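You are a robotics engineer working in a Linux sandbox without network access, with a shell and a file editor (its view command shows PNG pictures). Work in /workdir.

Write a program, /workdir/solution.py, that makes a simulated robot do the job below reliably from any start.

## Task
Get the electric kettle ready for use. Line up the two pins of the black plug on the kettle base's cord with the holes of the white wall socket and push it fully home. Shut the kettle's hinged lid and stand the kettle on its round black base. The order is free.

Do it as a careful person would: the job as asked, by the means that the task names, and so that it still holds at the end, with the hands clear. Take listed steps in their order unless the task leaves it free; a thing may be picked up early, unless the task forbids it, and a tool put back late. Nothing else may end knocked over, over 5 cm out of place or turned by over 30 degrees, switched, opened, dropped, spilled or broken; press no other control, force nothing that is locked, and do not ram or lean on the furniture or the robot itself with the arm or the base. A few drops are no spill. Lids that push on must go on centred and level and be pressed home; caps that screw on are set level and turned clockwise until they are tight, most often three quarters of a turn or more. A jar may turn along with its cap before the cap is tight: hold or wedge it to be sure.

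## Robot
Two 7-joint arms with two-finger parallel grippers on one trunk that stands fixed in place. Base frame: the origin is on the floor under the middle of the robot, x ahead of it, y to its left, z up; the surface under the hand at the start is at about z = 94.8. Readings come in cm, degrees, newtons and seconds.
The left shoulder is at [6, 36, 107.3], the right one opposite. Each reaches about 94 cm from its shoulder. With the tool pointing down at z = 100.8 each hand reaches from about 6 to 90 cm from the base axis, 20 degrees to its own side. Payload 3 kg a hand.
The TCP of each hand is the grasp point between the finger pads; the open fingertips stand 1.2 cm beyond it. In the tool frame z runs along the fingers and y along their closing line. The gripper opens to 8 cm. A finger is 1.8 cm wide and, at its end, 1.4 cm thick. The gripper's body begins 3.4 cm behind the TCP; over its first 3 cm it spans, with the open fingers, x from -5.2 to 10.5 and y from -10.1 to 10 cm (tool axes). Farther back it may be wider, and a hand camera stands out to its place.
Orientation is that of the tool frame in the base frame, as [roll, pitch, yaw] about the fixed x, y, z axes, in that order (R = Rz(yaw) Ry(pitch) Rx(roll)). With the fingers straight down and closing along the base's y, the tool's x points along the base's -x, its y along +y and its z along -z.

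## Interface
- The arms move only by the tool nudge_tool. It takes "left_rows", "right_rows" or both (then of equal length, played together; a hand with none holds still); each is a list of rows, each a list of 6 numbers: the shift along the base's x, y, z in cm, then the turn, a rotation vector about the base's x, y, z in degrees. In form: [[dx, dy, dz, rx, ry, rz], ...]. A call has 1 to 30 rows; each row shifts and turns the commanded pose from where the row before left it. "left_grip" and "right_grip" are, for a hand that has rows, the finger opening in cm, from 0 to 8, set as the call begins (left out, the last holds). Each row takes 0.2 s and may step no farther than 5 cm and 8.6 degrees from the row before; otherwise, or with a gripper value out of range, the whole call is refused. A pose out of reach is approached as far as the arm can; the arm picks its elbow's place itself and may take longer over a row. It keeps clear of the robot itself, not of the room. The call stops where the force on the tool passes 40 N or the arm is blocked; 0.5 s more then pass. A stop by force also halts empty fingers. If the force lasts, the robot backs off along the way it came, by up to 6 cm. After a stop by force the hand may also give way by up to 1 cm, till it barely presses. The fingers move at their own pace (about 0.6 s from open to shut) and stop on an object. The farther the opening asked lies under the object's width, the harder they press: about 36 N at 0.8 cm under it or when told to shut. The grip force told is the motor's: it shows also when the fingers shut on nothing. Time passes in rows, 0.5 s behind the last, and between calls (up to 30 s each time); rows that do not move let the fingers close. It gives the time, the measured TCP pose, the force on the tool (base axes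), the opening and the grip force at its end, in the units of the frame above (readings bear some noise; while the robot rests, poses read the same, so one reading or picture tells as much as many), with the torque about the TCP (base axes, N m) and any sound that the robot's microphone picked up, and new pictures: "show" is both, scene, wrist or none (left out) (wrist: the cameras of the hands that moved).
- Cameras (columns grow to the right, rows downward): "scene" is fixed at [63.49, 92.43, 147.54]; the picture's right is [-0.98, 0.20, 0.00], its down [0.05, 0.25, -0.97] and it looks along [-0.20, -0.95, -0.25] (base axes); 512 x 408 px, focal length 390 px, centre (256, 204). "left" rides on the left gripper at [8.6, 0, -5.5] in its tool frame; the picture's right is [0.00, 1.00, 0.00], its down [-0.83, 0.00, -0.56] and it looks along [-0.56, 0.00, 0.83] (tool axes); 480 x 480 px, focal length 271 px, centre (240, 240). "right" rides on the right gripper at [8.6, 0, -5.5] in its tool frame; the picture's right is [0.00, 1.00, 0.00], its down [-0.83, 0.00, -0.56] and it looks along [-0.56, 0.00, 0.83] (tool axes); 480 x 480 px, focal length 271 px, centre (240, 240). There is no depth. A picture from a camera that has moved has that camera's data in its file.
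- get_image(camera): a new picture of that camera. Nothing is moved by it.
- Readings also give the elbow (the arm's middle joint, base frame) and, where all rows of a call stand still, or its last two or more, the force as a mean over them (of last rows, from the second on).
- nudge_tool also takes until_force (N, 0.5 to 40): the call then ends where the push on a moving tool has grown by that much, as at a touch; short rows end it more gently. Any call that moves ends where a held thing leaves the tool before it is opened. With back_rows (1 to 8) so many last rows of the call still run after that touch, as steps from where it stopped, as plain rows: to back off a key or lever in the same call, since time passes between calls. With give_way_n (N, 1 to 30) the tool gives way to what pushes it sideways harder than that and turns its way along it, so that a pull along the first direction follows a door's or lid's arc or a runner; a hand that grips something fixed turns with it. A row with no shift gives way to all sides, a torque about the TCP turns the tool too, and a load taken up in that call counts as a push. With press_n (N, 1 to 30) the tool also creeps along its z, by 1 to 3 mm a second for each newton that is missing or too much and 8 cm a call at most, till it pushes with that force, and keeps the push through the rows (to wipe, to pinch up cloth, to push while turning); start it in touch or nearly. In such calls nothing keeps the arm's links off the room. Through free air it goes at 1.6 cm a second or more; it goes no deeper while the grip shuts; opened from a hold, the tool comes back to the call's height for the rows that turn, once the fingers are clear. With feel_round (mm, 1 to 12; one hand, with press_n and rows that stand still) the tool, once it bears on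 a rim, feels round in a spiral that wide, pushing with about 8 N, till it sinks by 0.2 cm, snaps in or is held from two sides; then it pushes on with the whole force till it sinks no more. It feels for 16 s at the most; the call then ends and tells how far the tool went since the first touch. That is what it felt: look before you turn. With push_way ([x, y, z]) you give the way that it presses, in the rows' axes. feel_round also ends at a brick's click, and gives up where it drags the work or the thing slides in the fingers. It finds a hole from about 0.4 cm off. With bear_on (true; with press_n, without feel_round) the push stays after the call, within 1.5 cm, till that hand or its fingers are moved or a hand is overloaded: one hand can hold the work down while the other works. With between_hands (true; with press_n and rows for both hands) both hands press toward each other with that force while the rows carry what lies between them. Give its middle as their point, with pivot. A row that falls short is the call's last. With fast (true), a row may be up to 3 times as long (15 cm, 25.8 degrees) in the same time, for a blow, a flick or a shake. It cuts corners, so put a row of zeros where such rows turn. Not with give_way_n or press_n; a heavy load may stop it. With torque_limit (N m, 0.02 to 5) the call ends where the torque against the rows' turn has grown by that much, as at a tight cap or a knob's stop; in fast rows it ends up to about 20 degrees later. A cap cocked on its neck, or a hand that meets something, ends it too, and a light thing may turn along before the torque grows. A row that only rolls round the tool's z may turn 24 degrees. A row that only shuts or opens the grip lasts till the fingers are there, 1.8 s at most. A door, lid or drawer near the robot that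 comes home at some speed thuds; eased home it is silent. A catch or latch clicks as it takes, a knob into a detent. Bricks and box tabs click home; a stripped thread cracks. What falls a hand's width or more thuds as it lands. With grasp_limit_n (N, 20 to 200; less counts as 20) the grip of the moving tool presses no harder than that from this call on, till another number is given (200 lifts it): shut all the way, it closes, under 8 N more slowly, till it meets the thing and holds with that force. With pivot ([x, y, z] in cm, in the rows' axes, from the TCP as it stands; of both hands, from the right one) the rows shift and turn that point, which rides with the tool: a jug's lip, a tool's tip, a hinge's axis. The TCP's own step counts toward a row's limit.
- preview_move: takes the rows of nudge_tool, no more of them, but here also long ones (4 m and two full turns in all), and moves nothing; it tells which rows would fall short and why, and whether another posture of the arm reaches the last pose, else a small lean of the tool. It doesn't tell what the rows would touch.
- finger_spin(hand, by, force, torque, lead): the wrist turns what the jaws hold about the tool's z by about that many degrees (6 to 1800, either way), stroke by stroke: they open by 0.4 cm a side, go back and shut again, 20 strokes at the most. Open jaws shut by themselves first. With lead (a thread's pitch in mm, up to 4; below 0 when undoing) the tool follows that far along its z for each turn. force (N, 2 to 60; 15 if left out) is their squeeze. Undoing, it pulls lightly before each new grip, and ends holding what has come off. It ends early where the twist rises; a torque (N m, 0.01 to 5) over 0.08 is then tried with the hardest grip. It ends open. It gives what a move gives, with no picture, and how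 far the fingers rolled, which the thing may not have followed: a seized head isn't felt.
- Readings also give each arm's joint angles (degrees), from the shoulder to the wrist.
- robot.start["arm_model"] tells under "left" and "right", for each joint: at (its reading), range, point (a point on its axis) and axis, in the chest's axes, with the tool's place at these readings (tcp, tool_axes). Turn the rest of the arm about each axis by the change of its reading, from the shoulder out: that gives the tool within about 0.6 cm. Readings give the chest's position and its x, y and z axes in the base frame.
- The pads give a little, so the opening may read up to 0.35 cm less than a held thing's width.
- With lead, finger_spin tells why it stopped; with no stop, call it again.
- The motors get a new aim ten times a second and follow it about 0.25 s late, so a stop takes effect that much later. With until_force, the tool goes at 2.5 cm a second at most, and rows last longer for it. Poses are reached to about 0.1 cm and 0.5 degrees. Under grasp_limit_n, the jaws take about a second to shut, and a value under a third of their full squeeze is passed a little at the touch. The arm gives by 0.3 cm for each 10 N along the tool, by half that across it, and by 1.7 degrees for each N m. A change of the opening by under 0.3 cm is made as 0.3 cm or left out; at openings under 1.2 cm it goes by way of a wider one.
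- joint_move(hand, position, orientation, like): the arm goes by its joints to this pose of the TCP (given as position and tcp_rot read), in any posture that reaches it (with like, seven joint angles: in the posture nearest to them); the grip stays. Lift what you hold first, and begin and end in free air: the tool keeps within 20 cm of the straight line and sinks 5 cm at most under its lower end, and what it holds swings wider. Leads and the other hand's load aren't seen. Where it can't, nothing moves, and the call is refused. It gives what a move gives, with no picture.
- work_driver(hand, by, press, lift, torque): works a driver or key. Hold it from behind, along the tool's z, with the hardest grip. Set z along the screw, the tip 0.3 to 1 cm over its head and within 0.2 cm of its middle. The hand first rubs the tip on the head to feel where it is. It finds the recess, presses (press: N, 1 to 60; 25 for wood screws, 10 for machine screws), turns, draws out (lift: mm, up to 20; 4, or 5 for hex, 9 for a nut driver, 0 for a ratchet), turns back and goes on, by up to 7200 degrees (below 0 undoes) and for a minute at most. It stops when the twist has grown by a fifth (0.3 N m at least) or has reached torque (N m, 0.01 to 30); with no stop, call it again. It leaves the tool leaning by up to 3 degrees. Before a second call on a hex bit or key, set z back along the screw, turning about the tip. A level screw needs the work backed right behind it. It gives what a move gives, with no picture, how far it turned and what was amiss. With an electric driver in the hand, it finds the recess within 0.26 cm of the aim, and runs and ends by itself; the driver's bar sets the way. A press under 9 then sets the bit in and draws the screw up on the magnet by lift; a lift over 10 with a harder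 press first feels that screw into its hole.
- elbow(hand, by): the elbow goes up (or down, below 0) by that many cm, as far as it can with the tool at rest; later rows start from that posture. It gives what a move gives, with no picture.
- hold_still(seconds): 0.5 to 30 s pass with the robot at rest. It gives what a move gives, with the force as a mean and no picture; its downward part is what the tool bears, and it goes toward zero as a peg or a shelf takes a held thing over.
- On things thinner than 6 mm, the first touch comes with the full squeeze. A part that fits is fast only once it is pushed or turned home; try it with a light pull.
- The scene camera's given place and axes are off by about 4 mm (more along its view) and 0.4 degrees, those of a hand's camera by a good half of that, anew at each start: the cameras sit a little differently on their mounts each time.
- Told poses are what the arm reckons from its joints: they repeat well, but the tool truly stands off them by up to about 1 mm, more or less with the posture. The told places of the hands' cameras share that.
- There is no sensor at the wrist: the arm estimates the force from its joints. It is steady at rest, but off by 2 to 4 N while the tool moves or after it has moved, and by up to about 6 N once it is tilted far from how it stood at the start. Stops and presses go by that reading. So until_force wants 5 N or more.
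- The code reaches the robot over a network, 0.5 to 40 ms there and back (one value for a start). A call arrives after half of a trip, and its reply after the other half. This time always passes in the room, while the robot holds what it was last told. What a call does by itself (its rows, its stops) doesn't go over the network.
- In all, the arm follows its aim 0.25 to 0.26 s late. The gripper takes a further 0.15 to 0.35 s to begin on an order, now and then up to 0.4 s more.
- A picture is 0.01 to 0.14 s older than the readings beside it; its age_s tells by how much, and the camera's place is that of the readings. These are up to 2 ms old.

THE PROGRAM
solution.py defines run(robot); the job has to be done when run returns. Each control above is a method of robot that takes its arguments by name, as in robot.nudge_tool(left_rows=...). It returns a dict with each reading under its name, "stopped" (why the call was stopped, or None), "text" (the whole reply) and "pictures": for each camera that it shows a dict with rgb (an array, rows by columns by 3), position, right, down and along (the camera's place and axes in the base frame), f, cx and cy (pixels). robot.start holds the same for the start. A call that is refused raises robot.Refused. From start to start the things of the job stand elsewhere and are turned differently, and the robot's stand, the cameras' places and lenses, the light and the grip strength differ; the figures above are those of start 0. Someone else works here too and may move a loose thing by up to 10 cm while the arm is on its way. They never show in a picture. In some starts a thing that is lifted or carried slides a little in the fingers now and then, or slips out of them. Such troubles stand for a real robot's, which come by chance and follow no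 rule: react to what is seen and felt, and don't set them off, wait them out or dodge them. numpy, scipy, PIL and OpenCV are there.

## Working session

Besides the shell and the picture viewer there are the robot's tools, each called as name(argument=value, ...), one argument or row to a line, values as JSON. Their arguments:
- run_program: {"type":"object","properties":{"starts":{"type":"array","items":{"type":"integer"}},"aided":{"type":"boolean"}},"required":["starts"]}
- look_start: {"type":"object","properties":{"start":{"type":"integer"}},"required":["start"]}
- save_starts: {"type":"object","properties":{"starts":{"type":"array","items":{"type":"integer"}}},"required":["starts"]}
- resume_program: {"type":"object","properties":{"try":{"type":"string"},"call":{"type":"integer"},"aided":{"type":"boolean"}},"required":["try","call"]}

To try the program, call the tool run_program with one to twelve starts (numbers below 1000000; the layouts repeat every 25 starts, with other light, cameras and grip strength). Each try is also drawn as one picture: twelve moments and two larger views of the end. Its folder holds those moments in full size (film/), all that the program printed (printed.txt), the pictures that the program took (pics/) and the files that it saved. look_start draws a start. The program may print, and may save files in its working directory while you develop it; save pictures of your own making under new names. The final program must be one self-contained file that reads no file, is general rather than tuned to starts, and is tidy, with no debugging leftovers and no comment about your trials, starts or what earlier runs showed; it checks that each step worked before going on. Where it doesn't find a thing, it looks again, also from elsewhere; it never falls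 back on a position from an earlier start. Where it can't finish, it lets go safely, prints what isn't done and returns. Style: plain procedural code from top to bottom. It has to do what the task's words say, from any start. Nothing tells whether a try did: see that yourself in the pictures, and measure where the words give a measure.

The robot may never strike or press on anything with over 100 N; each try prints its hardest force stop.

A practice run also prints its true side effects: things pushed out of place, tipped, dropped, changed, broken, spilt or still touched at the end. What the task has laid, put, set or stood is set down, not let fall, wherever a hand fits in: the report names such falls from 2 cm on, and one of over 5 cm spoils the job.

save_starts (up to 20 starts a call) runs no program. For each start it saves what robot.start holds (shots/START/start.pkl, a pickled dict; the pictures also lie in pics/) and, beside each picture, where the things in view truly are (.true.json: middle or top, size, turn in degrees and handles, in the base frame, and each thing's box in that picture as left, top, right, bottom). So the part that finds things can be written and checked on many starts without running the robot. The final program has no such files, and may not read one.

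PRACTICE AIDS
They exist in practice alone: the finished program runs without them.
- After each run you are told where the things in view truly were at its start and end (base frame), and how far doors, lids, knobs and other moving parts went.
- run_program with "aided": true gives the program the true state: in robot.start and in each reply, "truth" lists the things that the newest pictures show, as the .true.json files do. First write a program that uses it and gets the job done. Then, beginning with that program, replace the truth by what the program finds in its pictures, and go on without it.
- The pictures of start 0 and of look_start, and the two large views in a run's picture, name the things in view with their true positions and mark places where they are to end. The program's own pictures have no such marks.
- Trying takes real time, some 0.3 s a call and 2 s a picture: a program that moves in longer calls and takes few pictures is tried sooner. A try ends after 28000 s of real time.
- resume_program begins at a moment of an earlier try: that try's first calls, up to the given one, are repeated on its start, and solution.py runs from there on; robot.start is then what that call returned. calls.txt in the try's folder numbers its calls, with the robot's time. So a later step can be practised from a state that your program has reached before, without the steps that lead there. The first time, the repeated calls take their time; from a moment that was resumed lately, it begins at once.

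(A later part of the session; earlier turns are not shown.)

```bash
cd /workdir && head -c 29000 src/e_job.py
```

```text
# ---------------------------------------------------------------- the lid

def on_kettle(out, up):
    """The point that lies so far from the kettle's axis toward its handle, and so far over its foot."""
    return KNOWN["kettle"][0] + KNOWN["kettle"][1] @ [out, 0, up]


def come_to_kettle(robot, options, opening):
    """Bring a hand to the first pose of the best option, and make sure that the kettle is still there."""
    hand, poses, posture, _ = cheapest(options, at_kettle=True)
    if hand is None:
        raise Trouble("the kettle is out of reach")
    travel(robot, hand, posture)
    check_kettle(robot, hand)
    rest(robot, hand, 1, grip=opening)
    return hand, poses


def touch_lid(robot, spots, force):
    """Lead the shut fingertips, pointing down, through spots (out, up) on the kettle."""
    yaw = azimuth_of(KNOWN["kettle"][1][:, 0])
    options = [(hand, [(on_kettle(*spot), frame(-Z, heading(yaw + roll))) for spot in spots], abs(roll) / 30)
               for roll in (0, 90, -90) for hand in HANDS]
    hand, poses = come_to_kettle(robot, options, 0)
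    for pose in poses[1:]:
        if glide(robot, hand, *pose, step=0.5, until_force=force):
            break
    p = tool_pose(hand)[0]
    glide(robot, hand, np.append(p[:2], poses[0][0][2]))
    rest(robot, hand, 1, grip=8)


def shut_lid(robot):
    """Tip the lid over; unless its catch is heard, press on its knob."""
    KNOWN["sounds"] = ""
    find_kettle(robot)
    if KNOWN["lid open"]:
        touch_lid(robot, [(11, 37), (11, 30.5), (6.5, 30.5), (0, 29.5)], 12)
        find_kettle(robot)
    if KNOWN["lid open"]:
        raise Trouble("the lid is still open")
    if "click" not in KNOWN["sounds"]:
        touch_lid(robot, [(-1.3, 34), (-1.3, 26), (-1.3, 23)], 10)


# ---------------------------------------------------------------- the plug

def plug_grasp(lean, back=0.0):
    """The tool's pose in the plug's frame: pads on its sides, the hand leaning away from the cord."""
    return (0.3 + 0.012 * lean + back) * Z, spin(X, -lean) @ frame(-Z, Y)


def over(grasp):
    return shifted(grasp, [-0.8, 0, 3.2])


def way_to_socket(plug, turn, pitch):
    """Poses of the plug from the counter to just before the socket."""
    socket = KNOWN["socket"]
    start, middle = plug[0] + [-0.7, 0, 2.5], socket + [-15, 2, -1.5]
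    slant = turn_between(spin(Z, -90 - turn), plug[1])
    poses = []
    for k in np.linspace(0, 1, max(4, int(abs(turn) / 20), int(norm(middle - start) / 4)) + 2):
        R = spin(Y, -pitch * k) @ spin(Z, turn * k) @ spin(slant, 1 - k) @ spin(Z, -90 - turn)
        poses.append((start + k * (middle - start), R))
    return poses + between(poses[-1], (socket - 5 * X, SEATED), turn=9)


def plugging_options(plug):
    """Ways to take the plug by its sides and bring it to the socket. One that leans over is pinched askew."""
    yaw, _, roll = Rot.from_matrix(plug[1]).as_euler("ZXY", degrees=True)
    short, skew, options = wrap(-90 - yaw), np.clip(roll, -24, 24) - roll, []
    taken = plug[0], plug[1] @ spin(Y, skew)
    for lean in (10, 12, 9, 11, 8, 16, 19, 22, 30, 5, 2):
        flatter = compose((KNOWN["socket"] - 4 * X, SEATED), plug_grasp(lean - 7))
        cost = abs(lean - 12) + (0 if len(postures(ARMS["right"], *flatter)) else 15)
        for turn in (short, short + 360):
            if -80 < turn < 300 and abs(roll) < 68:
                way = [taken] + way_to_socket(taken, turn, 25 + lean)
                way += between(way[-1], (KNOWN["socket"] - 5 * X, SEATED @ spin(Y, skew)), turn=9) if skew else []
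                way.append(shifted(way[-1], (2.7 if skew else 4.2) * X))
                poses = [compose(pose, plug_grasp(lean, abs(skew) / 130)) for pose in way]
                options.append(("right", [over(poses[0])] + poses, cost))
    return options


def propping_options(plug):
    """Ways to the socket for a plug that lies cord upward: it is propped on its pins while the hand turns on it.

    The first seven poses lead to the propped plug, the next three turn the hand.
    """
    (p, R), options = plug, []
    yaw, pitch, roll = Rot.from_matrix(R).as_euler("ZXY", degrees=True)
    for tilt in (15, 5) if pitch < -15 and abs(roll) < 24 else ():
        place = p + 4 * unit(ARMS["right"]["point"][0] - p)
        propped = np.append(place[:2], COUNTER + 4), spin(Z, yaw) @ spin(X, tilt)
        rising = [((1 - k) * (p + 2 * Z) + k * propped[0], spin(turn_between(R, propped[1]), k) @ R)
                  for k in np.linspace(0, 1, 5)]
        start = [compose(pose, plug_grasp(22 + pitch, 0.3)) for pose in [plug] + rising]
        start = [over(start[0])] + start + [compose(propped, plug_grasp(lean)) for lean in (-10, 3)]
        options += [(hand, start + poses[1:], cost + 30 - 2 * tilt) for hand, poses, cost in plugging_options(propped)]
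    return options


def shifting_options(plug, hemmed_in):
    """Ways to pinch the plug as it lies and to set it down, pins downward, where it is easier to grasp."""
    p, R = plug
    by_ends = int(abs(R[2, 0]) + (0.3 if hemmed_in else -0.2) > abs(R[2, 1]))
    axis, nearer = unit(R[:, by_ends] * [1, 1, 0]), unit(ARMS["right"]["point"][0] - p)
    turn = np.clip(angle_about(axis, R[:, 2], Z), -80, 80)
    if hemmed_in:
        to_lane = (KNOWN["socket"] + [-20, 2, 0] - p) * [1, 1, 0]
        twist, shift = 0, to_lane * min(1, 10 / norm(to_lane)) - 4 * R[:, 2]
    else:
        twist, shift = np.clip(angle_about(Z, R[:, 2] + 0.2 * R[:, 1], nearer), -50, 50), 5 * nearer
    away = (p + shift - KNOWN["base"])[:2]
    place = np.append(KNOWN["base"][:2] + max(14, norm(away)) * unit(away), COUNTER + 3.6)
    way = through([plug, shifted(plug, 2 * Z), (place, spin(Z, twist) @ spin(axis, turn) @ R)])
    options = []
    for lean in (0, 15, -15, 30, -30, 50, -50):
        for side in (1, -1):
            tool = spin(axis, lean - turn / 2) @ frame(-Z, side * np.cross(axis, Z))
            grasp = p - (1.9 if by_ends else 0.5) * tool[:, 2], tool
            held = compose(invert(plug), grasp)
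            options.append(("right", [over(grasp)] + [compose(pose, held) for pose in way], abs(lean)))
    return options


def pick_plug(robot, plug, poses, posture):
    """Pinch the plug; gives False if something beside it keeps the fingers off."""
    hand = "right"
    across = np.abs(poses[1][1][:, 1] @ plug[1])
    width = 2 * across @ (PLUG_HALF - 0.15) + 0.3
    travel(robot, hand, posture)
    check_plug(robot, hand, plug)
    for room in (0.9, 0.3):
        rest(robot, hand, 1, grip=width + room)
        if reach(robot, hand, shifted(poses[1], 1.2 * (Z - poses[1][1][:, 2]))) and reach(robot, hand, poses[1]):
            take(robot, hand, "plug", [width, 2 * PLUG_HALF[np.argmax(across)]])
            return True
        glide(robot, hand, *poses[0])
    return False


def turn_on_plug(robot, hand, R):
    """Press the pins on the counter, so that the plug stays as it is while the tool turns to the axes R."""
    set_down(robot, hand)
    rest(robot, hand, 4, press_n=12, push_way=[0, 0, -1])
    row = np.append(0 * X, turn_between(tool_pose(hand)[1], R) / 20)
    nudge(robot, hand, [row] * 20, press_n=12, push_way=[0, 0, -1])


def grasp_plug(robot):
    """Get the plug between the fingers, moving it aside first if need be; gives the tool's poses to the socket."""
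    for _ in range(3):
        plug = find_plug(robot)
        _, poses, posture, _ = cheapest(plugging_options(plug))
        if poses and pick_plug(robot, plug, poses, posture):
            return poses[2:]
        if not poses:
            _, poses, posture, _ = cheapest(propping_options(plug))
            if poses and pick_plug(robot, plug, poses, posture):
                follow(robot, "right", poses[2:], count=5)
                turn_on_plug(robot, "right", poses[9][1])
                return poses[10:]
        _, poses, posture, _ = cheapest(shifting_options(plug, hemmed_in=bool(poses)))
        if not poses:
            break
        if pick_plug(robot, plug, poses, posture):
            follow(robot, "right", poses[2:])
            back_off(robot)
    raise Trouble("the plug cannot be grasped as it lies")


def push_home(robot, hand):
    """Push toward the wall in small steps, till the plug snaps in or the push is firm."""
    for _ in range(25):
        push = -reading(hand, "force")[0]
        if "snap" in KNOWN["sounds"] or push > 34:
            break
        nudge(robot, hand, [[0.12, 0, 0, 0, 0, 0]] * (2 if push < 24 else 1) + [[0] * 6] * 2)
    print("pushed", KNOWN["sounds"], reading(hand, "force"))
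    nudge(robot, hand, [[-0.25, 0, 0, 0, 0, 0]] * 2)


def rock_plug(robot, hand, pitches):
    """Ease off a jammed plug and tip it about the mouths of the holes; their walls straighten it in the fingers."""
    rows = [[-0.2, 0, 0, 0, 0, 0]] * 2 + [[0, 0, 0, 0, pitch / 4, 0] for pitch in np.repeat(pitches, 4)]
    nudge(robot, hand, rows + [[0] * 6] * 2, pivot=(KNOWN["socket"] - tool_pose(hand)[0]).tolist())


def square_up(robot, hand, centre, skew):
    """While the holes hold the pins, turn the loosened fingers round the plug till they lie flat on its sides."""
    p, R = tool_pose(hand)
    for opening, shares in ((reading(hand, "grip_width") - 0.15, (0.2, 0.4, 0.6)), (3.65, (0.7, 0.85, 1))):
        rest(robot, hand, 1, grip=opening)
        turns = [(centre + 0.7 * k * X, spin(Z, -k * skew)) for k in shares]
        follow(robot, hand, [compose(turn, (p - centre, R)) for turn in turns])
    take(robot, hand, "plug", [PLUG_WIDTH])


def line_up(robot, hand, held, askew):
    """Bring the pins before the holes by sight, as level as the arm can; gives the plug's pose in the tool's frame."""
    socket = KNOWN["socket"]
    for gap in (1.5, 0.5):
        held, socket = plug_before_socket(robot, hand, held, socket)
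        tips = shifted(held, held[1] @ [0, -0.1, -3.1])
        for pitch in range(0, 16, 2):
            ready = compose((socket - gap * X, spin(Y, pitch) @ SEATED), invert(tips))
            way = between(tool_pose(hand), ready, turn=3) + [shifted(ready, (gap + 1.9 - askew) * X)]
            if plan(hand, way, True)[1]:
                break
        print("pitch", pitch)
        follow(robot, hand, way, count=len(way) - 2)
        glide(robot, hand, *ready, step=0.5)
    return held


def enter_holes(robot, hand, held, spiral):
    """Move the pins forward, feeling round for the holes if they bear on the face; gives whether they went in.

    If they point downward, the hand sinks once their tips are in, which levels the plug in the fingers.
    """
    start, R = tool_pose(hand)
    sink = 3.3 * (R @ held[1])[2, 2] * Z
    if not glide(robot, hand, start + 0.8 * X, step=0.15, until_force=9):
        glide(robot, hand, start + 1.5 * X - sink, step=0.15, until_force=12)
    print("went", tool_pose(hand)[0] - start, reading(hand, "force"))
    felt = ""
    if tool_pose(hand)[0][0] - start[0] < 1.1:
        felt = rest(robot, hand, 5, press_n=15, feel_round=spiral, push_way=X.tolist())["stopped"]
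        print("FEEL", tool_pose(hand)[0] - start, felt)
    return "it sank" in str(felt) or tool_pose(hand)[0][0] - start[0] > 1.0


def insert_plug(robot, held):
    """Put the pins into the holes and push the plug home."""
    hand = "right"
    for spiral in (4, 8):
        askew = reading(hand, "grip_width") > PLUG_WIDTH + 0.2
        held = line_up(robot, hand, held, askew)
        if enter_holes(robot, hand, held, spiral):
            break
        glide(robot, hand, tool_pose(hand)[0] - 2 * X, step=0.5)
    else:
        raise Trouble("the pins did not go into the holes")
    if askew:
        square_up(robot, hand, compose(tool_pose(hand), held)[0], azimuth_of(tool_pose(hand)[1][:, 1]) + 90)
    push_home(robot, hand)
    for pitches in ([-4], [8, -4], [8, -4]):
        if "snap" not in KNOWN["sounds"]:
            rock_plug(robot, hand, pitches)
            push_home(robot, hand)


def press_plug(robot):
    """Press on the back of the plug in the socket with the shut fingertips."""
    hand = "right"
    options = [(hand, [(KNOWN["socket"] - out * X, SEATED @ plug_grasp(lean)[1]) for out in (10, 6, 3)], lean)
               for lean in (8, 12, 16, 22)]
    _, poses, posture, _ = cheapest(options)
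    if poses is None:
        raise Trouble("the socket is out of reach")
    travel(robot, hand, posture)
    rest(robot, hand, 1, grip=0)
    glide(robot, hand, *poses[1], step=0.5, until_force=10)
    push_home(robot, hand)
    glide(robot, hand, *poses[0])
    rest(robot, hand, 1, grip=8)


def fetch_plug(robot):
    """Take the plug from the counter to the socket; if it does not go in, take it back."""
    hand = "right"
    poses = grasp_plug(robot)
    follow(robot, hand, poses[:-1])
    try:
        insert_plug(robot, compose(invert(poses[-2]), (KNOWN["socket"] - 5 * X, SEATED)))
    except Trouble:
        if KNOWN["held"]:
            glide(robot, hand, tool_pose(hand)[0] - 2 * X, step=0.5)
            follow(robot, hand, between(tool_pose(hand), poses[-3], turn=3) + poses[-4:0:-1])
        raise
    release(robot, hand, 8)
    glide(robot, hand, tool_pose(hand)[0] - 6 * X + Z)


def plug_in(robot):
    KNOWN["sounds"] = ""
    if KNOWN["socket"] is None:
        survey(robot)
        fetch_plug(robot)
    elif plug_gap(robot) > 2:
        fetch_plug(robot)
    if "snap" not in KNOWN["sounds"] and plug_gap(robot) < 2:
        press_plug(robot)
    if plug_gap(robot) > (0.8 if "snap" in KNOWN["sounds"] else 0.4):
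        raise Trouble("the plug is not home")


# ---------------------------------------------------------------- the kettle

def standing(x, y, z, yaw):
    return np.array([x, y, z]), spin(Z, yaw)


def braced_option(stations):
    poses = [compose(pose, BRACED) for pose in through(stations)]
    return "right", [shifted(poses[0], 2 * Z - 8 * poses[0][1][:, 2])] + poses, 0


def carrying_options():
    """Ways to carry the kettle low down to the base: along the counter's front, in, and across short of the cord."""
    kettle, base, (wall, lane, _) = KNOWN["kettle"], KNOWN["base"], KNOWN["socket"]
    (x, y, z), yaw = kettle[0], azimuth_of(kettle[1][:, 0])
    low, high, corner = COUNTER + 2.4, base[2] + 2.3, min(wall - 20, base[0] - 4)
    start, options = [kettle], []
    if abs(wrap(yaw + LEVER_AZIMUTH)) < 75 and x > 31:
        # Drawn out before it is lifted, the switch lever cannot catch under anything.
        x = max(30, x - 4)
        start.append(standing(x, y, z + 0.8, yaw))
    for lane_yaw in (-70, -100):
        stations = [standing(x, y, z + 2.4, yaw)]
        if x < corner - 20 and abs(y - lane) > 3:
            stations.append(standing(x if abs(y - lane) < 12 else 34, lane, low, lane_yaw))
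        for back, height, turned in ((20, low, -120), (15, high, -130), (0, high, -160)):
            if x < corner - back - 2:
                stations.append(standing(corner - back, lane, height, turned))
            elif height == high:
                stations[0] = standing(x, y, max(high, z + 2), yaw)
        stations += [standing(corner + 2, 0.85 * base[1] + 0.15 * lane, high, -170),
                     standing(base[0], base[1], high, -170), standing(*base, -170)]
        options.append(braced_option(start + stations))
    return options


def clearing_options():
    """Ways to take the kettle from the base back to the open counter."""
    kettle, base = KNOWN["kettle"], KNOWN["base"]
    lifted = standing(*kettle[0][:2], max(base[2], kettle[0][2]) + 2.3, azimuth_of(kettle[1][:, 0]))
    places = [standing(base[0] - 25, KNOWN["socket"][1], lifted[0][2], yaw) for yaw in (-130, -160, -100, 170)]
    return [braced_option([kettle, lifted, place, shifted(place, -3 * Z)]) for place in places]


def take_kettle(robot, options):
    hand, poses = come_to_kettle(robot, options, 6)
    if not reach(robot, hand, poses[1]):
        raise Trouble("something is in the fingers' way")
    take(robot, hand, "kettle", [HANDLE_WIDTH])
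    return hand, poses


def turn_kettle(robot):
    """Slide the kettle round on the counter till its handle faces the right arm."""
    kettle = KNOWN["kettle"]
    (x, y, z), yaw = kettle[0], azimuth_of(kettle[1][:, 0])
    options = []
    for end in (-75, 285):
        stations = [standing(np.clip(x, 29, 33), np.clip(y, -5, 12), z + 0.2, a) for a in np.linspace(yaw, end, 4)]
        poses = [compose(pose, PINCHED) for pose in through([kettle] + stations)]
        options += [(hand, [shifted(poses[0], 10 * Z)] + poses, 0) for hand in HANDS]
    hand, poses = take_kettle(robot, options)
    try:
        follow(robot, hand, poses[2:], at_kettle=True)
        glide(robot, hand, tool_pose(hand)[0] - 0.2 * Z)
    finally:
        KNOWN["kettle"] = compose(tool_pose(hand), invert(PINCHED))
    release(robot, hand, 8)
    glide(robot, hand, tool_pose(hand)[0] + 10 * Z)


def lead_kettle(robot, hand, way):
    """Lead the held kettle along the way, upright by sight; where it catches, go back and pass higher up."""
    done, catches, grasp = 0, 0, kettle_grasp(robot, hand)
    while done < len(way):
        before, load, width = tool_pose(hand), reading(hand, "force"), reading(hand, "grip_width")
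        follow(robot, hand, [compose(pose, grasp) for pose in way[done:done + 8]], at_kettle=True, count=1)
        caught = done and norm(np.maximum(reading(hand, "force") - load, [-np.inf, -np.inf, 0])) > 5.2
        if caught or catches or done % 2 or abs(reading(hand, "grip_width") - width) > 0.05:
            grasp = kettle_grasp(robot, hand)
        if caught:
            print("CAUGHT", load, reading(hand, "force"))
            glide(robot, hand, *before, step=0.5)
            if catches > 1:
                raise Trouble("something is in the kettle's way")
            way, catches, grasp = [shifted(pose, 1.5 * Z) for pose in way], catches + 1, kettle_grasp(robot, hand)
            glide(robot, hand, *compose(way[done - 1], grasp), step=0.5)
        else:
            done += 1


def carry_kettle(robot, options):
    """Carry the kettle by its handle and set it down; if it does not get there, take it back."""
    hand, poses = take_kettle(robot, options)
    way = [compose(pose, invert(BRACED)) for pose in poses[2:-1]]
    try:
        glide(robot, hand, *poses[2], step=0.5)
        lead_kettle(robot, hand, way)
        glide(robot, hand, *compose(shifted(way[-1], -0.8 * Z), kettle_grasp(robot, hand)), step=0.5)
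        set_down(robot, hand)
    except Trouble:
        if KNOWN["held"]:
            nearest = np.argmin([norm(p - tool_pose(hand)[0]) for p, _ in poses[2:-1]])
            lead_kettle(robot, hand, way[max(nearest - 1, 0)::-1])
        raise
    finally:
        KNOWN["kettle"] = compose(tool_pose(hand), invert(BRACED))
    release(robot, hand, 8)
    p, R = tool_pose(hand)
    glide(robot, hand, p - 9 * R[:, 2])


def kettle_seated(robot):
    views = look(robot, "right", KNOWN["base"] + 8 * Z, 34, [(165, 30), (200, 55), (235, 32), (150, 50), (215, 40)], 3)
    if len(views) < 2:
        raise Trouble("the kettle is not to be seen")
    score, pose, seen = kettle_in(views, KNOWN["base"], (12, 12))
    print("seated", score, pose[0] - KNOWN["base"], tilt_of(pose[1]), match(seen, OPEN_LID, *pose, 0.4))
    if score > 0.4:
        note_kettle(pose, seen)
    return score > 0.4 and norm(pose[0] - KNOWN["base"]) < 0.9 and tilt_of(pose[1]) < 1.8


def stand_kettle(robot):
    if KNOWN["base"] is None:
        raise Trouble("the base has not been found")
    if norm(KNOWN["kettle"][0] - KNOWN["base"]) < 21:
        if kettle_seated(robot):
            return
        find_kettle(robot)
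        carry_kettle(robot, clearing_options())
    find_base(robot)
    find_kettle(robot)
    if cheapest(carrying_options(), at_kettle=True)[0] is None:
        turn_kettle(robot)
        find_kettle(robot)
    carry_kettle(robot, carrying_options())
    if not kettle_seated(robot):
        raise Trouble("the kettle does not sit on its base")


# ---------------------------------------------------------------- the job

def keep_lid_shut(robot):
    if KNOWN["lid open"]:
        shut_lid(robot)


def stand_back(robot):
    """Take the hand well clear, on the side away from the kettle, and see that the plug is still in."""
    if KNOWN["socket"] is None:
        raise Trouble("the socket has not been found")
    side = np.sign(KNOWN["base"][1] - KNOWN["socket"][1])
    directions = [(180 + side * off, up) for off, up in ((35, 35), (20, 30), (10, 45), (25, 50), (5, 55))]
    if plug_gap(robot, 42, directions) > 1:
        raise Trouble("the plug is not to be seen in the socket")


def attempt(robot, step, tries):
    """Do a step, starting over after any trouble; gives the last trouble if it never worked."""
    for _ in range(tries):
        try:
            step(robot)
            return None
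        except (Trouble, robot.Refused) as trouble:
            reason = str(trouble)
            print("TROUBLE", step.__name__, reason)
        with contextlib.suppress(robot.Refused):
            back_off(robot)
    return reason


def run(robot):
    warnings.filterwarnings("ignore", "Gimbal lock")
    KNOWN.update({"reading": robot.start, "sounds": "", "hand": HANDS[0], "held": None, "doubted": [],
                  "socket": None, "base": None, "lid open": True})
    MOUNTS.clear()
    for hand in HANDS:
        ARMS[hand] = build_arm(robot.start, hand)
        measure_mount(prepare(robot.start["pictures"][hand], hand, True), hand)
    spot_kettle([prepare(picture, camera) for camera, picture in robot.start["pictures"].items()])
    for step, aim in ((put_hands_aside, "making room"),
                      (shut_lid, "shutting the lid"),
                      (plug_in, "plugging in"),
                      (stand_kettle, "standing the kettle on its base"),
                      (keep_lid_shut, "keeping the lid shut"),
                      (stand_back, "keeping the plug in")):
        reason = attempt(robot, step, 5)
        if reason:
            print("Not done: %s (%s)." % (aim, reason))
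```

```bash
cd /workdir && cat src/c_look.py src/c2_shapes.py | head -c 29900
```

```text
# ---------------------------------------------------------------- pictures

CAMERA_PLACE = np.array([8.6, 0, -5.5])
CAMERA_AXES = frame(np.array([-0.561, 0, 0.828]), Y)
MOUNTS = {}  # how far each hand's camera sits off its told place


def project(view, points):
    local = (points - view["at"]) @ view["axes"]
    return (view["centre"] + view["f"] * local[..., :2] / np.maximum(local[..., 2:], 0.1)).astype(np.float32)


def sample(view, points):
    """What the picture shows at these places; NaN where they are out of view or behind the fingers."""
    pixels = project(view, points)
    return ndimage.map_coordinates(view["light"], [pixels[..., 1], pixels[..., 0]], order=1, cval=np.nan)


def prepare(picture, camera, with_fingers=False):
    """A view: the camera's data and the picture's brightness, with the gripper blanked out."""
    axes = np.array([picture["right"], picture["down"], picture["along"]]).T
    view = dict(camera=camera, at=picture["position"] + axes @ MOUNTS.get(camera, 0 * X), axes=axes,
                f=picture["f"], centre=np.array([picture["cx"], picture["cy"]]) - 0.5)
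    light = cv2.GaussianBlur(np.asarray(picture["rgb"], np.float32), (0, 0), 0.7).max(2)
    if camera in HANDS and not with_fingers:
        half = reading(camera, "grip_width") / 2
        for side in (1, -1):
            finger = np.array([(x * width, side * (half + y), z) for x in (1, -1) for width, y, z in
                               ((0.95, 0, 1.3), (0.95, 1.5, 1.3), (0.95, 0, -1.2), (1.6, 1.0, -4), (1.6, 3.2, -4))])
            corners = project(dict(view, at=CAMERA_PLACE, axes=CAMERA_AXES), finger)
            cv2.fillConvexPoly(light, cv2.convexHull(corners.astype(np.int32)), np.nan)
    if camera in HANDS:
        light[int(picture["cy"] + 0.79 * picture["f"]):] = np.nan
    return dict(view, light=light)


def snap(robot, hand):
    """A picture from the hand's camera, once the arm has come to rest."""
    return prepare(rest(robot, hand, show="wrist")["pictures"][hand], hand, KNOWN["held"] is not None)


def look(robot, hand, target, distance, directions, count=9):
    """Pictures of the target from the first directions (azimuth, elevation) that the hand can reach."""
    views = []
    for azimuth, elevation in directions:
        back = heading(azimuth, elevation)
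        rolls = spin(back, np.arange(0, 360, 30)) @ frame(-back, heading(azimuth + 90)) @ CAMERA_AXES.T
        poses = [(target + distance * back - R @ CAMERA_PLACE, R) for R in rolls]
        posture, cost = cheapest([(hand, [pose], 0) for pose in poses if pose[0][2] > COUNTER + 9])[2:]
        if len(views) < count and cost < 70 and clearance(hand, posture)[0] > 3:
            travel(robot, hand, posture)
            views.append(snap(robot, hand))
    return views


# ---------------------------------------------------------------- shapes and their outlines
# A shape is an array of short pieces of rounded edges. Each has a place, a direction, the normals of the
# two faces that meet there (zero for a free tube), a radius, and a shade: 1 if it is darker than what lies
# behind it, -1 if lighter, 0 if it may be either.

def pieces(place, along, radius, shade=1, faces=(0 * X, 0 * X)):
    vectors = np.hstack(np.broadcast_arrays(place, along, *faces))
    return np.column_stack([vectors, np.broadcast_to(radius, len(vectors)), np.full(len(vectors), shade)])


def tube(start, end, radius, count, shade=1):
    place, along = np.linspace(start, end, count), unit(np.subtract(end, start))
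    return np.vstack([pieces(place, side * along, radius, shade) for side in (1, -1)])


def rim(centre, axis, radius, count, shade=1, rounding=0.0):
    """The edge of a round face that looks along the axis."""
    out = spin(axis, np.arange(count) * 360 / count) @ unit(np.cross(axis, Y))
    place = centre + (radius - rounding) * out - rounding * axis
    return pieces(place, np.cross(axis, out), rounding, shade, (out, axis))


def puck(radius, low, high, count):
    return np.vstack([rim(high * Z, Z, radius, count), rim(low * Z, -Z, radius, count)])


def box(half, rounding, count, shade=1):
    half, edges = np.diag(half - rounding), []
    for i in range(3):
        for a in (half[i - 1], -half[i - 1]):
            for b in (half[i - 2], -half[i - 2]):
                k = np.concatenate([[-1, -1], np.linspace(-1, 1, count), [1, 1]])[:, None]
                out = unit(unit(a) + np.outer([-1.7, -0.6] + [0] * count + [0.6, 1.7], unit(half[i])))
                edges.append(pieces(a + b + k * half[i], np.cross(out, unit(b)), rounding, shade, (out, unit(b))))
    return np.vstack(edges)


def outline(view, shape, p, R):
    """Points of the outline in this view, the ways across it from dark to light, and which are part of it."""
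    place = np.asarray(p)[..., None, :] + shape[:, :3] @ R.T
    across = np.cross(shape[:, 3:6] @ R.T, place - view["at"])
    nearness = np.minimum(0.7, shape[:, 12:13] / norm(across, axis=-1, keepdims=True))
    across, radius = unit(across), shape[:, 12:13] / np.sqrt(1 - nearness ** 2)
    first, second = (np.sum(across * (shape[:, i:i + 3] @ R.T), -1) for i in (6, 9))
    across *= np.where(first + second < 0, -1, 1)[..., None]
    return place + radius * across, np.where(shape[:, 13:] < 0, -across, across), first * second >= 0


def match(views, shape, p, R, slack):
    """How well the pictures show the outline, from 0 to 1, for one place or many."""
    total, count = 0.0, 1e-9
    for view in views:
        point, across, shown = outline(view, shape, p, R)
        dark, light = (sample(view, point + k * across) for k in (-slack, slack))
        contrast = np.tanh(3 * np.log((light + 8) / (dark + 8)))
        contrast = np.where(shape[:, 13], contrast, np.abs(contrast))
        share = shown / (shown.sum(-1, keepdims=True) + 1e-9)
        total += np.nansum(share * np.maximum(contrast, -0.3), -1)
        count += np.sum(share * np.where(np.isnan(contrast), 0.4, 1), -1)
    return total / count


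def fit(views, shape, pose, reaches, give, loose=0.1):
    """Draw the outline to the edges within ever smaller reaches (pixels); gives the pose and the mended views.

    give tells how far the pose may well shift and turn, loose how far a camera may sit off its told place.
    """
    p, R = pose
    cameras = sorted({view["camera"] for view in views})
    give = np.concatenate([give[:3], np.radians(give[3:])] + [[0.7 if c == "scene" else loose] * 3 for c in cameras])
    moved = np.zeros(len(give))
    for far in reaches:
        steps, half = np.linspace(-far, far, 21), max(0.8, far / 12)
        rows, gaps, weights = [], [], []
        for view in views:
            own = slice(6 + 3 * cameras.index(view["camera"]), 9 + 3 * cameras.index(view["camera"]))
            view = dict(view, at=view["at"] + view["axes"] @ moved[own])
            point, across, shown = outline(view, shape, p, R)
            point, across = point[shown], across[shown]
            pixel = norm(point - view["at"], axis=1, keepdims=True) / view["f"]
            dark, light = (sample(view, point + (steps + k)[:, None, None] * pixel * across) for k in (-half, half))
            edge = np.nan_to_num((light - dark) / np.sqrt(light + dark + 16))
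            edge = np.where(shape[shown, 13], np.maximum(edge, 0), np.abs(edge))
            liking = (np.sqrt(edge) * np.exp(-(steps / far) ** 2)[:, None]).argmax(0)
            near = edge ** 3 * (np.abs(steps[:, None] - steps[liking]) <= 1.9 * half) + 1e-9
            row = np.zeros((len(point), len(give)))
            row[:, :3], row[:, 3:6], row[:, own] = across, np.cross(point - p, across), -across @ view["axes"]
            rows.append(row / pixel)
            gaps.append(steps @ near / near.sum(0))
            weights.append(np.tanh(2 * edge[liking, np.arange(len(point))]) ** 2)
        rows, gaps, weights = (np.concatenate(part) for part in (rows, gaps, weights))
        step = np.zeros(len(give))
        for _ in range(4):
            trust = weights / (0.3 + (0.25 * far) ** 2 + (gaps - rows @ step) ** 2)
            pull = rows.T * trust
            step = np.linalg.solve(pull @ rows + np.diag(give ** -2), pull @ gaps - moved / give ** 2)
        moved += step
        p, R = p + step[:3], Rot.from_rotvec(step[3:6]).as_matrix() @ R
    seen = [dict(view, at=view["at"] + view["axes"] @ moved[6:].reshape(-1, 3)[cameras.index(view["camera"])])
            for view in views]
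    return (p, R), seen


def best_places(views, shape, centre, span, step, count, R=np.eye(3)):
    """The places on a level grid round the centre where a shape matches best."""
    x, y = np.meshgrid(np.arange(-span[0], span[0], step), np.arange(-span[1], span[1], step))
    grid = centre + np.stack([x, y, 0 * x], -1)
    score = match(views, shape, grid, R, 0.8 * step)
    peaks = score == ndimage.maximum_filter(score, 5)
    return grid[peaks][np.argsort(-score[peaks])[:count]]


# The kettle's frame: origin under the middle of its foot, x toward the handle.
KETTLE_BODY = np.vstack([rim(19.6 * Z, -Z, 5.85, 28), rim(19.6 * Z, Z, 5.85, 14), rim(1.2 * Z, -Z, 7.62, 28, -1),
                         tube(3 * Z, 17 * Z, np.linspace(7.44, 6.1, 7), 7, 0)])
KETTLE_HANDLE = np.vstack([tube([7.5, 0, 17.9], [10.3, 0, 17.9], 1.15, 4), tube([12.3, 0, 15], [12.7, 0, 7], 1.05, 7),
                           tube([10.3, 0, 4.3], [8.6, 0, 3.7], 1.1, 2)])
KETTLE = np.vstack([KETTLE_BODY, KETTLE_HANDLE])
HANDLE_BEND = pieces(np.array([10.3, 0, 17.7]), spin(heading(180, 18), np.linspace(-60, 60, 14)) @ Y, 1.17)
KETTLE_CLOSE = np.vstack([tube([12.29, 0, 14.5], [12.71, 0, 7.5], 1.06, 14), rim(1.5 * Z, -Z, 7.69, 60, -1),
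                          tube(2 * Z, 17 * Z, np.linspace(7.67, 6.19, 14), 14, 0)])
OPEN_LID = np.vstack([rim(np.array([5.3, 0, 25.9]), side * heading(0, 8), 5.85, 24) for side in (1, -1)])
HANDLE_WIDTH = 2.4
LEVER_AZIMUTH = -62
BRACED = np.array([8.05, 0, 17.05]), frame(-X - Z, X - Z)  # the tool on the handle, for carrying
PINCHED = np.array([9.0, 0, 18.0]), frame(-Z, X)           # the tool on the handle, for turning

# The base's origin is where the kettle stands on it; the socket's is between its holes.
BASE = np.vstack([puck(8.92, -1.7, 0.5, 48)] + [rim(-0.1 * Z, side * Z, 7.9, 36, 0) for side in (1, -1)])
HOLES = np.vstack([rim(y * Y, side * X, 0.28, 10) for y in (-0.95, 0.95) for side in (1, -1)])

# The plug's frame: origin in the middle of its body, the pins toward -z, the cord toward -y.
PLUG_LUMP = puck(2.0, -1.1, 1.1, 16)
PLUG_HALF = np.array([1.76, 1.96, 1.15])
PLUG_WIDTH = 2 * PLUG_HALF[0]
PLUG_BODY = box(PLUG_HALF, 0.48, 6)
PLUG_EDGES = box(PLUG_HALF, 0.48, 9, 0)
PLUG_STUB = tube([0, -2.3, 0.1], [0, -3.2, 0.1], 0.55, 5)
PLUG_PINS, PIN_ENDS, PAST_PINS = (np.vstack([tube([x, 0, -a], [x, 0, -b], 0.22, count, 0) for x in (-0.95, 0.95)])
                                  for a, b, count in ((1.5, 2.9, 9), (2.6, 2.9, 4), (3.3, 3.6, 4)))
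PIN_TIPS = np.vstack([rim(np.array([x, 0, -3.1]), -Z, 0.22, 10, 0, 0.22) for x in (-0.95, 0.95)])
PLUG = np.vstack([PLUG_BODY, PLUG_STUB])
SEATED = frame(-X, -Y)  # the plug's axes in the socket


# ---------------------------------------------------------------- finding things

def first_of(found):
    return max(found, key=lambda entry: entry[0])


def measure_mount(view, hand):
    """How far the hand's camera sits off its told place, by where the dark pads meet the white fingers."""
    half = reading(hand, "grip_width") / 2
    seams = []
    for side in (1, -1):
        corner = np.array([0.88, side * (half + 0.92), -0.445])
        seams += [pieces(corner + np.linspace(0.2 * way, 1.5 * way, 10), sense * side * way, 0)
                  for way, sense in ((Z, -1), (-X, 1))]
    seams = np.vstack(seams)
    seen = fit([view], seams, tool_pose(hand), (20, 14, 9, 6, 4, 2), [0.001] * 6, 0.3)[1]
    if match(seen, seams, *tool_pose(hand), 0.08) > 0.5:
        MOUNTS[hand] = (seen[0]["at"] - view["at"]) @ view["axes"]


def kettle_in(views, centre, span):
    """How well the kettle matches at its likeliest pose near the centre, that pose, and the mended views."""
    found, turns = [], spin(Z, np.arange(0, 360, 4))
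    for p in best_places(views, KETTLE_BODY, centre, span, 1.0, 4):
        (p, upright), seen = fit(views, KETTLE_BODY, (p, np.eye(3)), (10, 6, 3), [3, 3, 0.5, 2, 2, 0.01])
        R = upright @ turns[np.argmax([match(seen, KETTLE_HANDLE, p, upright @ R, 0.6) for R in turns])]
        pose, seen = fit(views, KETTLE, (p, R), (4, 3, 2, 2), [3, 3, 0.3, 1, 1, 20])
        found.append((match(seen, KETTLE, *pose, 0.35), pose, seen))
    return first_of(found)


def base_in(views, centre, span):
    """How well the base matches at its likeliest place, on the counter or on something flat, and that place."""
    starts = [p for up in (1.7, 3.5)
              for p in best_places(views, BASE, np.append(centre[:2], COUNTER + up), span, 0.7, 4)]
    found = []
    for _ in range(2):
        for p in starts:
            pose, seen = fit(views, BASE, (p, np.eye(3)), (6, 4, 3, 2), [3, 3, 1, 1, 1, 0.01])
            found.append((match(seen, BASE, *pose, 0.3), pose[0]))
        starts = first_of(found)[1] + 0.6 * (np.argwhere(np.ones((3, 3, 3))) - 1)
    return first_of(found)


def socket_in(views):
    """The likeliest place of two small dark holes side by side in a bright face."""
    grid = np.moveaxis(np.mgrid[82:108:0.4, -55:15:0.19, COUNTER + 3:COUNTER + 20:0.25], 0, -1)
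    ring = cv2.circle(np.zeros((11, 11), np.uint8), (5, 5), 5, 1)
    score = 0
    for view in views:
        light = np.nan_to_num(view["light"]) + 1
        low, high = cv2.erode(light, ring), cv2.dilate(light, ring)
        spots = cv2.dilate(np.clip(2 * low - high - light, 0, 50), np.ones((4, 4)))
        spot = np.nan_to_num(sample(dict(view, light=spots), grid))
        score = score + np.sqrt(np.minimum(spot[:, 10:], spot[:, :-10]))
    p = grid[np.unravel_index(score.argmax(), score.shape)] + 0.95 * Y
    pose, seen = fit(views, HOLES, (p, np.eye(3)), (4, 3, 2), [1, 1, 1, 0.01, 0.01, 0.01])
    return match(seen, HOLES, *pose, 0.25), pose[0]


def unhidden(view, part, p, R):
    """The pieces of a part of the plug that its body does not hide."""
    rays = part[:, :3] + np.linspace(0.3, 5, 16)[:, None, None] * unit((view["at"] - p) @ R - part[:, :3])
    return part[~np.all(np.abs(rays) < PLUG_HALF, -1).any(0)]


def resting_height(R):
    """How high the middle of the plug's body is over the surface that it rests on."""
    return max(np.abs(R[2]) @ PLUG_HALF, 3.1 * R[2, 2] + 0.95 * abs(R[2, 0]))


def plug_likeness(views, p, R):
    """How well the body, the cord's stub and the pins show, and how well the plug could rest like that."""
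    score = match(views, PLUG_EDGES, p, R, 0.1) + 0.1 * R[2, 2]
    for view in views:
        for part, chance in ((PLUG_STUB, 0.2), (PLUG_PINS, 0.35)):
            shown = unhidden(view, part, p, R)
            score += (match([view], shown, p, R, 0.13) - chance) * len(shown) / len(part) / len(views) / 2
    afloat = p[2] - resting_height(R) - COUNTER
    return score - np.clip(abs(afloat) / 2 - 0.05, 0, 0.2) - max(0, -afloat - 0.5)


def plug_in_views(views, centre, span):
    """Fit the plug's body from many first guesses; then see on which faces its cord and its pins are."""
    bodies = []
    for yaw in range(0, 180, 20):
        for R in spin(Z, yaw) @ np.concatenate([spin(X, [0, 25, -25, 50, -50]), spin(Y, [30, -30, 60, -60])]):
            for shape, up, count in ((PLUG_BODY, 2.8, 2), (PLUG_EDGES, 4, 1)):
                for p in best_places(views, shape, np.append(centre[:2], COUNTER + up), span, 0.5, count, R):
                    pose, seen = fit(views, shape, (p, R), (7, 5, 4, 3, 2), [2, 2, 2, 30, 30, 30])
                    bodies.append((match(seen, PLUG_BODY, *pose, 0.15) + match(seen, PLUG_EDGES, *pose, 0.1), pose))
    found = []
    while bodies and len(found) < 40:
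        p, R = first_of(bodies)[1]
        bodies = [(score, pose) for score, pose in bodies
                  if abs(pose[1][:, 2] @ R[:, 2]) < 0.93 or norm(pose[0] - p) > 1]
        for turned in R @ np.concatenate([spin(Z, np.arange(0, 360, 90)) @ spin(X, flip) for flip in (0, 180)]):
            pose, seen = fit(views, PLUG, (p, turned), (4, 3, 2), [1, 1, 1, 10, 10, 10])
            found.append((plug_likeness(seen, *pose), pose))
    print("plug total", np.sort([f[0] for f in found])[:-3:-1], "up", first_of(found)[1][1][2])
    return first_of(found)


def spot_kettle(views):
    """Search the whole counter within reach for the kettle."""
    KNOWN["kettle"] = kettle_in(views, np.array([55, 0, COUNTER]), (40, 50))[1]


def note_kettle(pose, views):
    """Keep the kettle's pose, squared up with the counter if it stands there, and whether its lid is open."""
    p, R = pose
    if abs(p[2] - COUNTER) < 0.6 and tilt_of(R) < 2:
        p, R = np.append((p + 12 * R[:, 2])[:2], COUNTER), spin(Z, azimuth_of(R[:, 0]))
    KNOWN["kettle"], KNOWN["lid open"] = (p, R), match(views, OPEN_LID, *pose, 0.4) > 0.3


def find_kettle(robot):
    """Look at the kettle from several sides."""
    for turn in (0, 20, -20):
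        at, views = KNOWN["kettle"][0], []
        hands = (KNOWN["hand"], other_hand(KNOWN["hand"])) if at[0] < 55 else ("right",)
        for hand in hands:
            side = np.sign(ARMS[hand]["point"][0][1])
            directions = [(side * azimuth + turn, 50) for azimuth in (95, 30, 150, 120, 180, 215)]
            views += look(robot, hand, at + 14 * Z, 38, directions, 4 // len(hands))
        if len(views) > 1:
            score, pose, seen = kettle_in(views, at, (18, 18))
            if score > 0.45 and min(match([view], KETTLE, *pose, 0.35) for view in seen) > 0.25:
                return note_kettle(pose, seen)
        views = views[-1:] + look(robot, "right", np.array([50, -5, COUNTER + 10]), 50, [(200, 75), (260, 65)])
        spot_kettle(views + [prepare(rest(robot, "right", show="scene")["pictures"]["scene"], "scene")])
    raise Trouble("the kettle is not to be seen")


def survey(robot):
    """Search the back of the counter for the socket and the base."""
    for y in (-16, -34, 2):
        middle = np.array([82, y, COUNTER + 3])
        views = look(robot, "right", middle, 40, [(160, 42), (185, 55), (215, 42), (190, 82)])
        if len(views) > 1:
            (holes, socket), (disc, base) = socket_in(views), base_in(views, middle, (22, 32))
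            if holes > 0.5 and disc > 0.42:
                KNOWN["socket"], KNOWN["base"] = socket, base
                return
    raise Trouble("the socket and the base are not to be seen")


def find_base(robot):
    for distance in (27, 38, 45):
        views = look(robot, "right", KNOWN["base"], distance, [(165, 45), (225, 50), (195, 75), (140, 55)], 3)
        if len(views) > 1:
            score, base = base_in(views, KNOWN["base"], (distance - 14, distance - 14))
            if score > 0.42:
                KNOWN["base"] = base
                return
    raise Trouble("the base is not to be seen")


def spot_plug(views, tried):
    """Places of black lumps within the cord's reach of the base, the likeliest first."""
    places = best_places(views, PLUG_LUMP, np.append(KNOWN["base"][:2], COUNTER + 2.7), (32, 32), 0.6, 80)
    core = places[:, None] + 0.9 * np.vstack([np.eye(3), -np.eye(3)])
    shade = np.array([sample(view, core).mean(1) / np.nanpercentile(view["light"], 5) for view in views])
    black = (np.sum(shade < 2.2, 0) > 1) & (np.sum(shade > 2.2, 0) < len(views) / 5)
    away = norm(places - KNOWN["base"], axis=1)
    return [p for p in places[black & (away > 9) & (away < 32)] if all(norm(p - place) > 4 for place in tried)]


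def find_plug(robot):
    """Look closely at one likely place after another."""
    rest(robot, "right", 1, grip=8)
    middle = np.array([KNOWN["socket"][0] - 20, KNOWN["socket"][1], COUNTER + 2])
    views = look(robot, "right", middle, 36, [(130, 55), (185, 50), (240, 55), (190, 85)])
    tried, found = [], [(0, None)]
    while views and len(tried) < 5 and first_of(found)[0] < 0.67:
        places = spot_plug(views, tried)
        if not places:
            break
        directions = [(190, 88), (130, 50), (185, 42), (245, 50), (160, 65), (215, 65)]
        close = look(robot, "right", places[0], 19, directions, 4)
        if len(close) > 1:
            found.append(plug_in_views(close, places[0], (4.5, 4.5)))
        tried.append(places[0])
        views += close
    if first_of(found)[0] < 0.58:
        raise Trouble("the plug is not to be seen")
    return first_of(found)[1]


def plug_gap(robot, distance=20, directions=((180, 35), (215, 25), (150, 25), (200, 45), (165, 45), (195, 20))):
    """How far the plug stands out of the socket; infinite if it is not in it."""
    home = KNOWN["socket"] - 1.25 * X
    views = look(robot, "right", home, distance, directions, 3)
    if len(views) < 2:
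        raise Trouble("the socket is not to be seen")
    pose, seen = fit(views, PLUG, (home - 0.4 * X, SEATED), (14, 10, 6, 4, 3, 2), [1, 0.3, 0.3, 3, 3, 3])
    print("plug_gap", match(seen, PLUG, *pose, 0.15), home - pose[0], turn_between(SEATED, pose[1]))
    if match(seen, PLUG, *pose, 0.15) < 0.5 or norm((pose[0] - home)[1:]) > 0.8:
        return np.inf
    return home[0] - pose[0][0]


def refit(view, shape, pose, slack):
    """A thing's pose from one close view, given about where it is, and how well it matches."""
    pixels = view["f"] / norm(pose[0] + pose[1] @ shape[:, :3].mean(0) - view["at"])
    reaches = np.geomspace(5 * slack * pixels, 2, 7)
    pose = fit([view], shape, pose, reaches, [0.3, 0.3, 0.3, 4, 4, 4], 0.001)[0]
    return match([view], shape, *pose, slack), pose


def confirm(thing, place, seen):
    """Have a thing sought anew if it is not well seen at its place, unless that place has been doubted before."""
    if not seen and all(norm(place - doubted) > 0.6 for doubted in KNOWN["doubted"]):
        KNOWN["doubted"].append(place)
        raise Trouble("the %s is not where it was expected" % thing)


def check_kettle(robot, hand):
    score, (p, R) = refit(snap(robot, hand), KETTLE, KNOWN["kettle"], 0.3)
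    confirm("kettle", on_kettle(8, 15), score > 0.3 and norm(p + 15 * R[:, 2] - on_kettle(0, 15)) < 1.6)


def check_plug(robot, hand, plug):
    score, (p, _) = refit(snap(robot, hand), PLUG_EDGES, plug, 0.1)
    confirm("plug", plug[0], score > 0.35 and norm(p - plug[0]) < 0.9)


def held_plug_in(views, plug, R):
    """The plug between the pads of a tool with the axes R, where it may have slid, pitched or turned flat."""
    found = []
    flat = spin(plug[1][:, 1], angle_about(plug[1][:, 1], plug[1][:, 0], R[:, 1])) @ plug[1]
    askew = reading(views[0]["camera"], "grip_width") > PLUG_WIDTH + 0.2
    give = [0.5, 0.3, 0.5, 2, 6, 5] if askew else [0.5, 0.2, 0.5, 0.3, 6, 0.3]
    for off in np.random.default_rng(0).normal(size=(300, 5)) * np.linspace(0.2, 2.4, 300)[:, None]:
        rolled = plug[1] @ spin(Y, 6 * off[4]) if askew else flat
        guess = plug[0] + R @ (off[:3] * [0.25, 0.06, 0.25]), spin(R[:, 1], 9 * off[3]) @ rolled
        parts = [PLUG_EDGES, unhidden(views[0], PLUG_PINS, *guess), unhidden(views[0], PIN_TIPS, *guess)]
        pose = fit(views, np.vstack(parts), guess, (8, 6, 4, 3, 2, 2), give, 0.001)[0]
        scores = [match(views, part, *pose, 0.035) for part in parts + [PIN_ENDS, PAST_PINS]]
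        odd = (norm(pose[0] - plug[0]) / 6) ** 2 + (norm(turn_between(rolled, pose[1])) / 120) ** 2
        found.append((np.dot(scores, [0.5, 0.25, 0.1, 0.25, -0.25]) - odd, pose))
    return first_of(found)


def plug_before_socket(robot, hand, held, socket):
    """The plug's pose in the tool's frame, seen against two backgrounds, and the socket's place if its holes show."""
    view, tool = snap(robot, hand), tool_pose(hand)
    glide(robot, hand, tool[0] + [-0.9, 0.3, 0], step=0.5)
    views = [view, dict(view, light=snap(robot, hand)["light"])]
    holes = fit([view], HOLES, (socket, np.eye(3)), (14, 10, 6, 4, 2, 2), [0.3, 1, 1, 0.01, 0.01, 0.01], 0.001)[0]
    score, plug = held_plug_in(views, compose(tool, held), tool[1])
    if score < .5 or match([view], HOLES, *holes, 0.15) < .9: print("plug_before_socket", score, match([view], HOLES, *holes, 0.15), holes[0] - KNOWN["socket"])
    if score < 0.25:
        raise Trouble("the plug is not to be made out between the fingers")
    confirm("plug", KNOWN["socket"], score > 0.42)
    return compose(invert(tool), plug), holes[0] if match([view], HOLES, *holes, 0.15) > 0.75 else socket


def kettle_grasp(robot, hand):
    """The tool's pose in the frame of the held kettle, which may have slid and swung since it was grasped."""
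    view, (p, R) = snap(robot, hand), tool_pose(hand)
    shape, bend = (part - np.pad(BRACED[0], (0, 11)) for part in (KETTLE_CLOSE, HANDLE_BEND))
    hangs = (0, 0, 0.1), (-4, 0, 0.1), (-4, 0, 0.5), (-12, 0, 0.5), (-2, 1.4, 0.3), (0, 2.2, 0.3)
    found = []
    for roll in (0, -10, 10, -20, 20):
        for pitch, sunk, slide in hangs:
            guess = p - sunk * Z, R @ BRACED[1].T @ spin(X, roll) @ spin(Y, pitch)
            pose = fit([view], shape, guess, (30, 20, 14, 10, 7, 5, 3, 3), [slide] * 3 + [5] * 3, 0.001)[0]
            found.append((match([view], shape, *pose, 0.1) - min(0.12, 0.2 * norm(pose[0] - p)), pose))
    slid = first_of([(score + match([view], bend, *pose, 0.4) / 4, norm(pose[0] - p)) for score, pose in found])[1]
    score, pose = first_of(found)
    kettle = shifted(pose, -pose[1] @ BRACED[0])
    if score < 0.55 or tilt_of(kettle[1]) > 2.5 or norm(pose[0] - p) > .3: print("kettle_grasp", score, (p - kettle[0]) @ kettle[1], tilt_of(kettle[1]))
    if score < 0.42 or slid > 1.3 or reading(hand, "grip_width") < HANDLE_WIDTH - 0.12:
        raise Trouble("the kettle is slipping")
    return compose(invert(kettle), (p, R))
```

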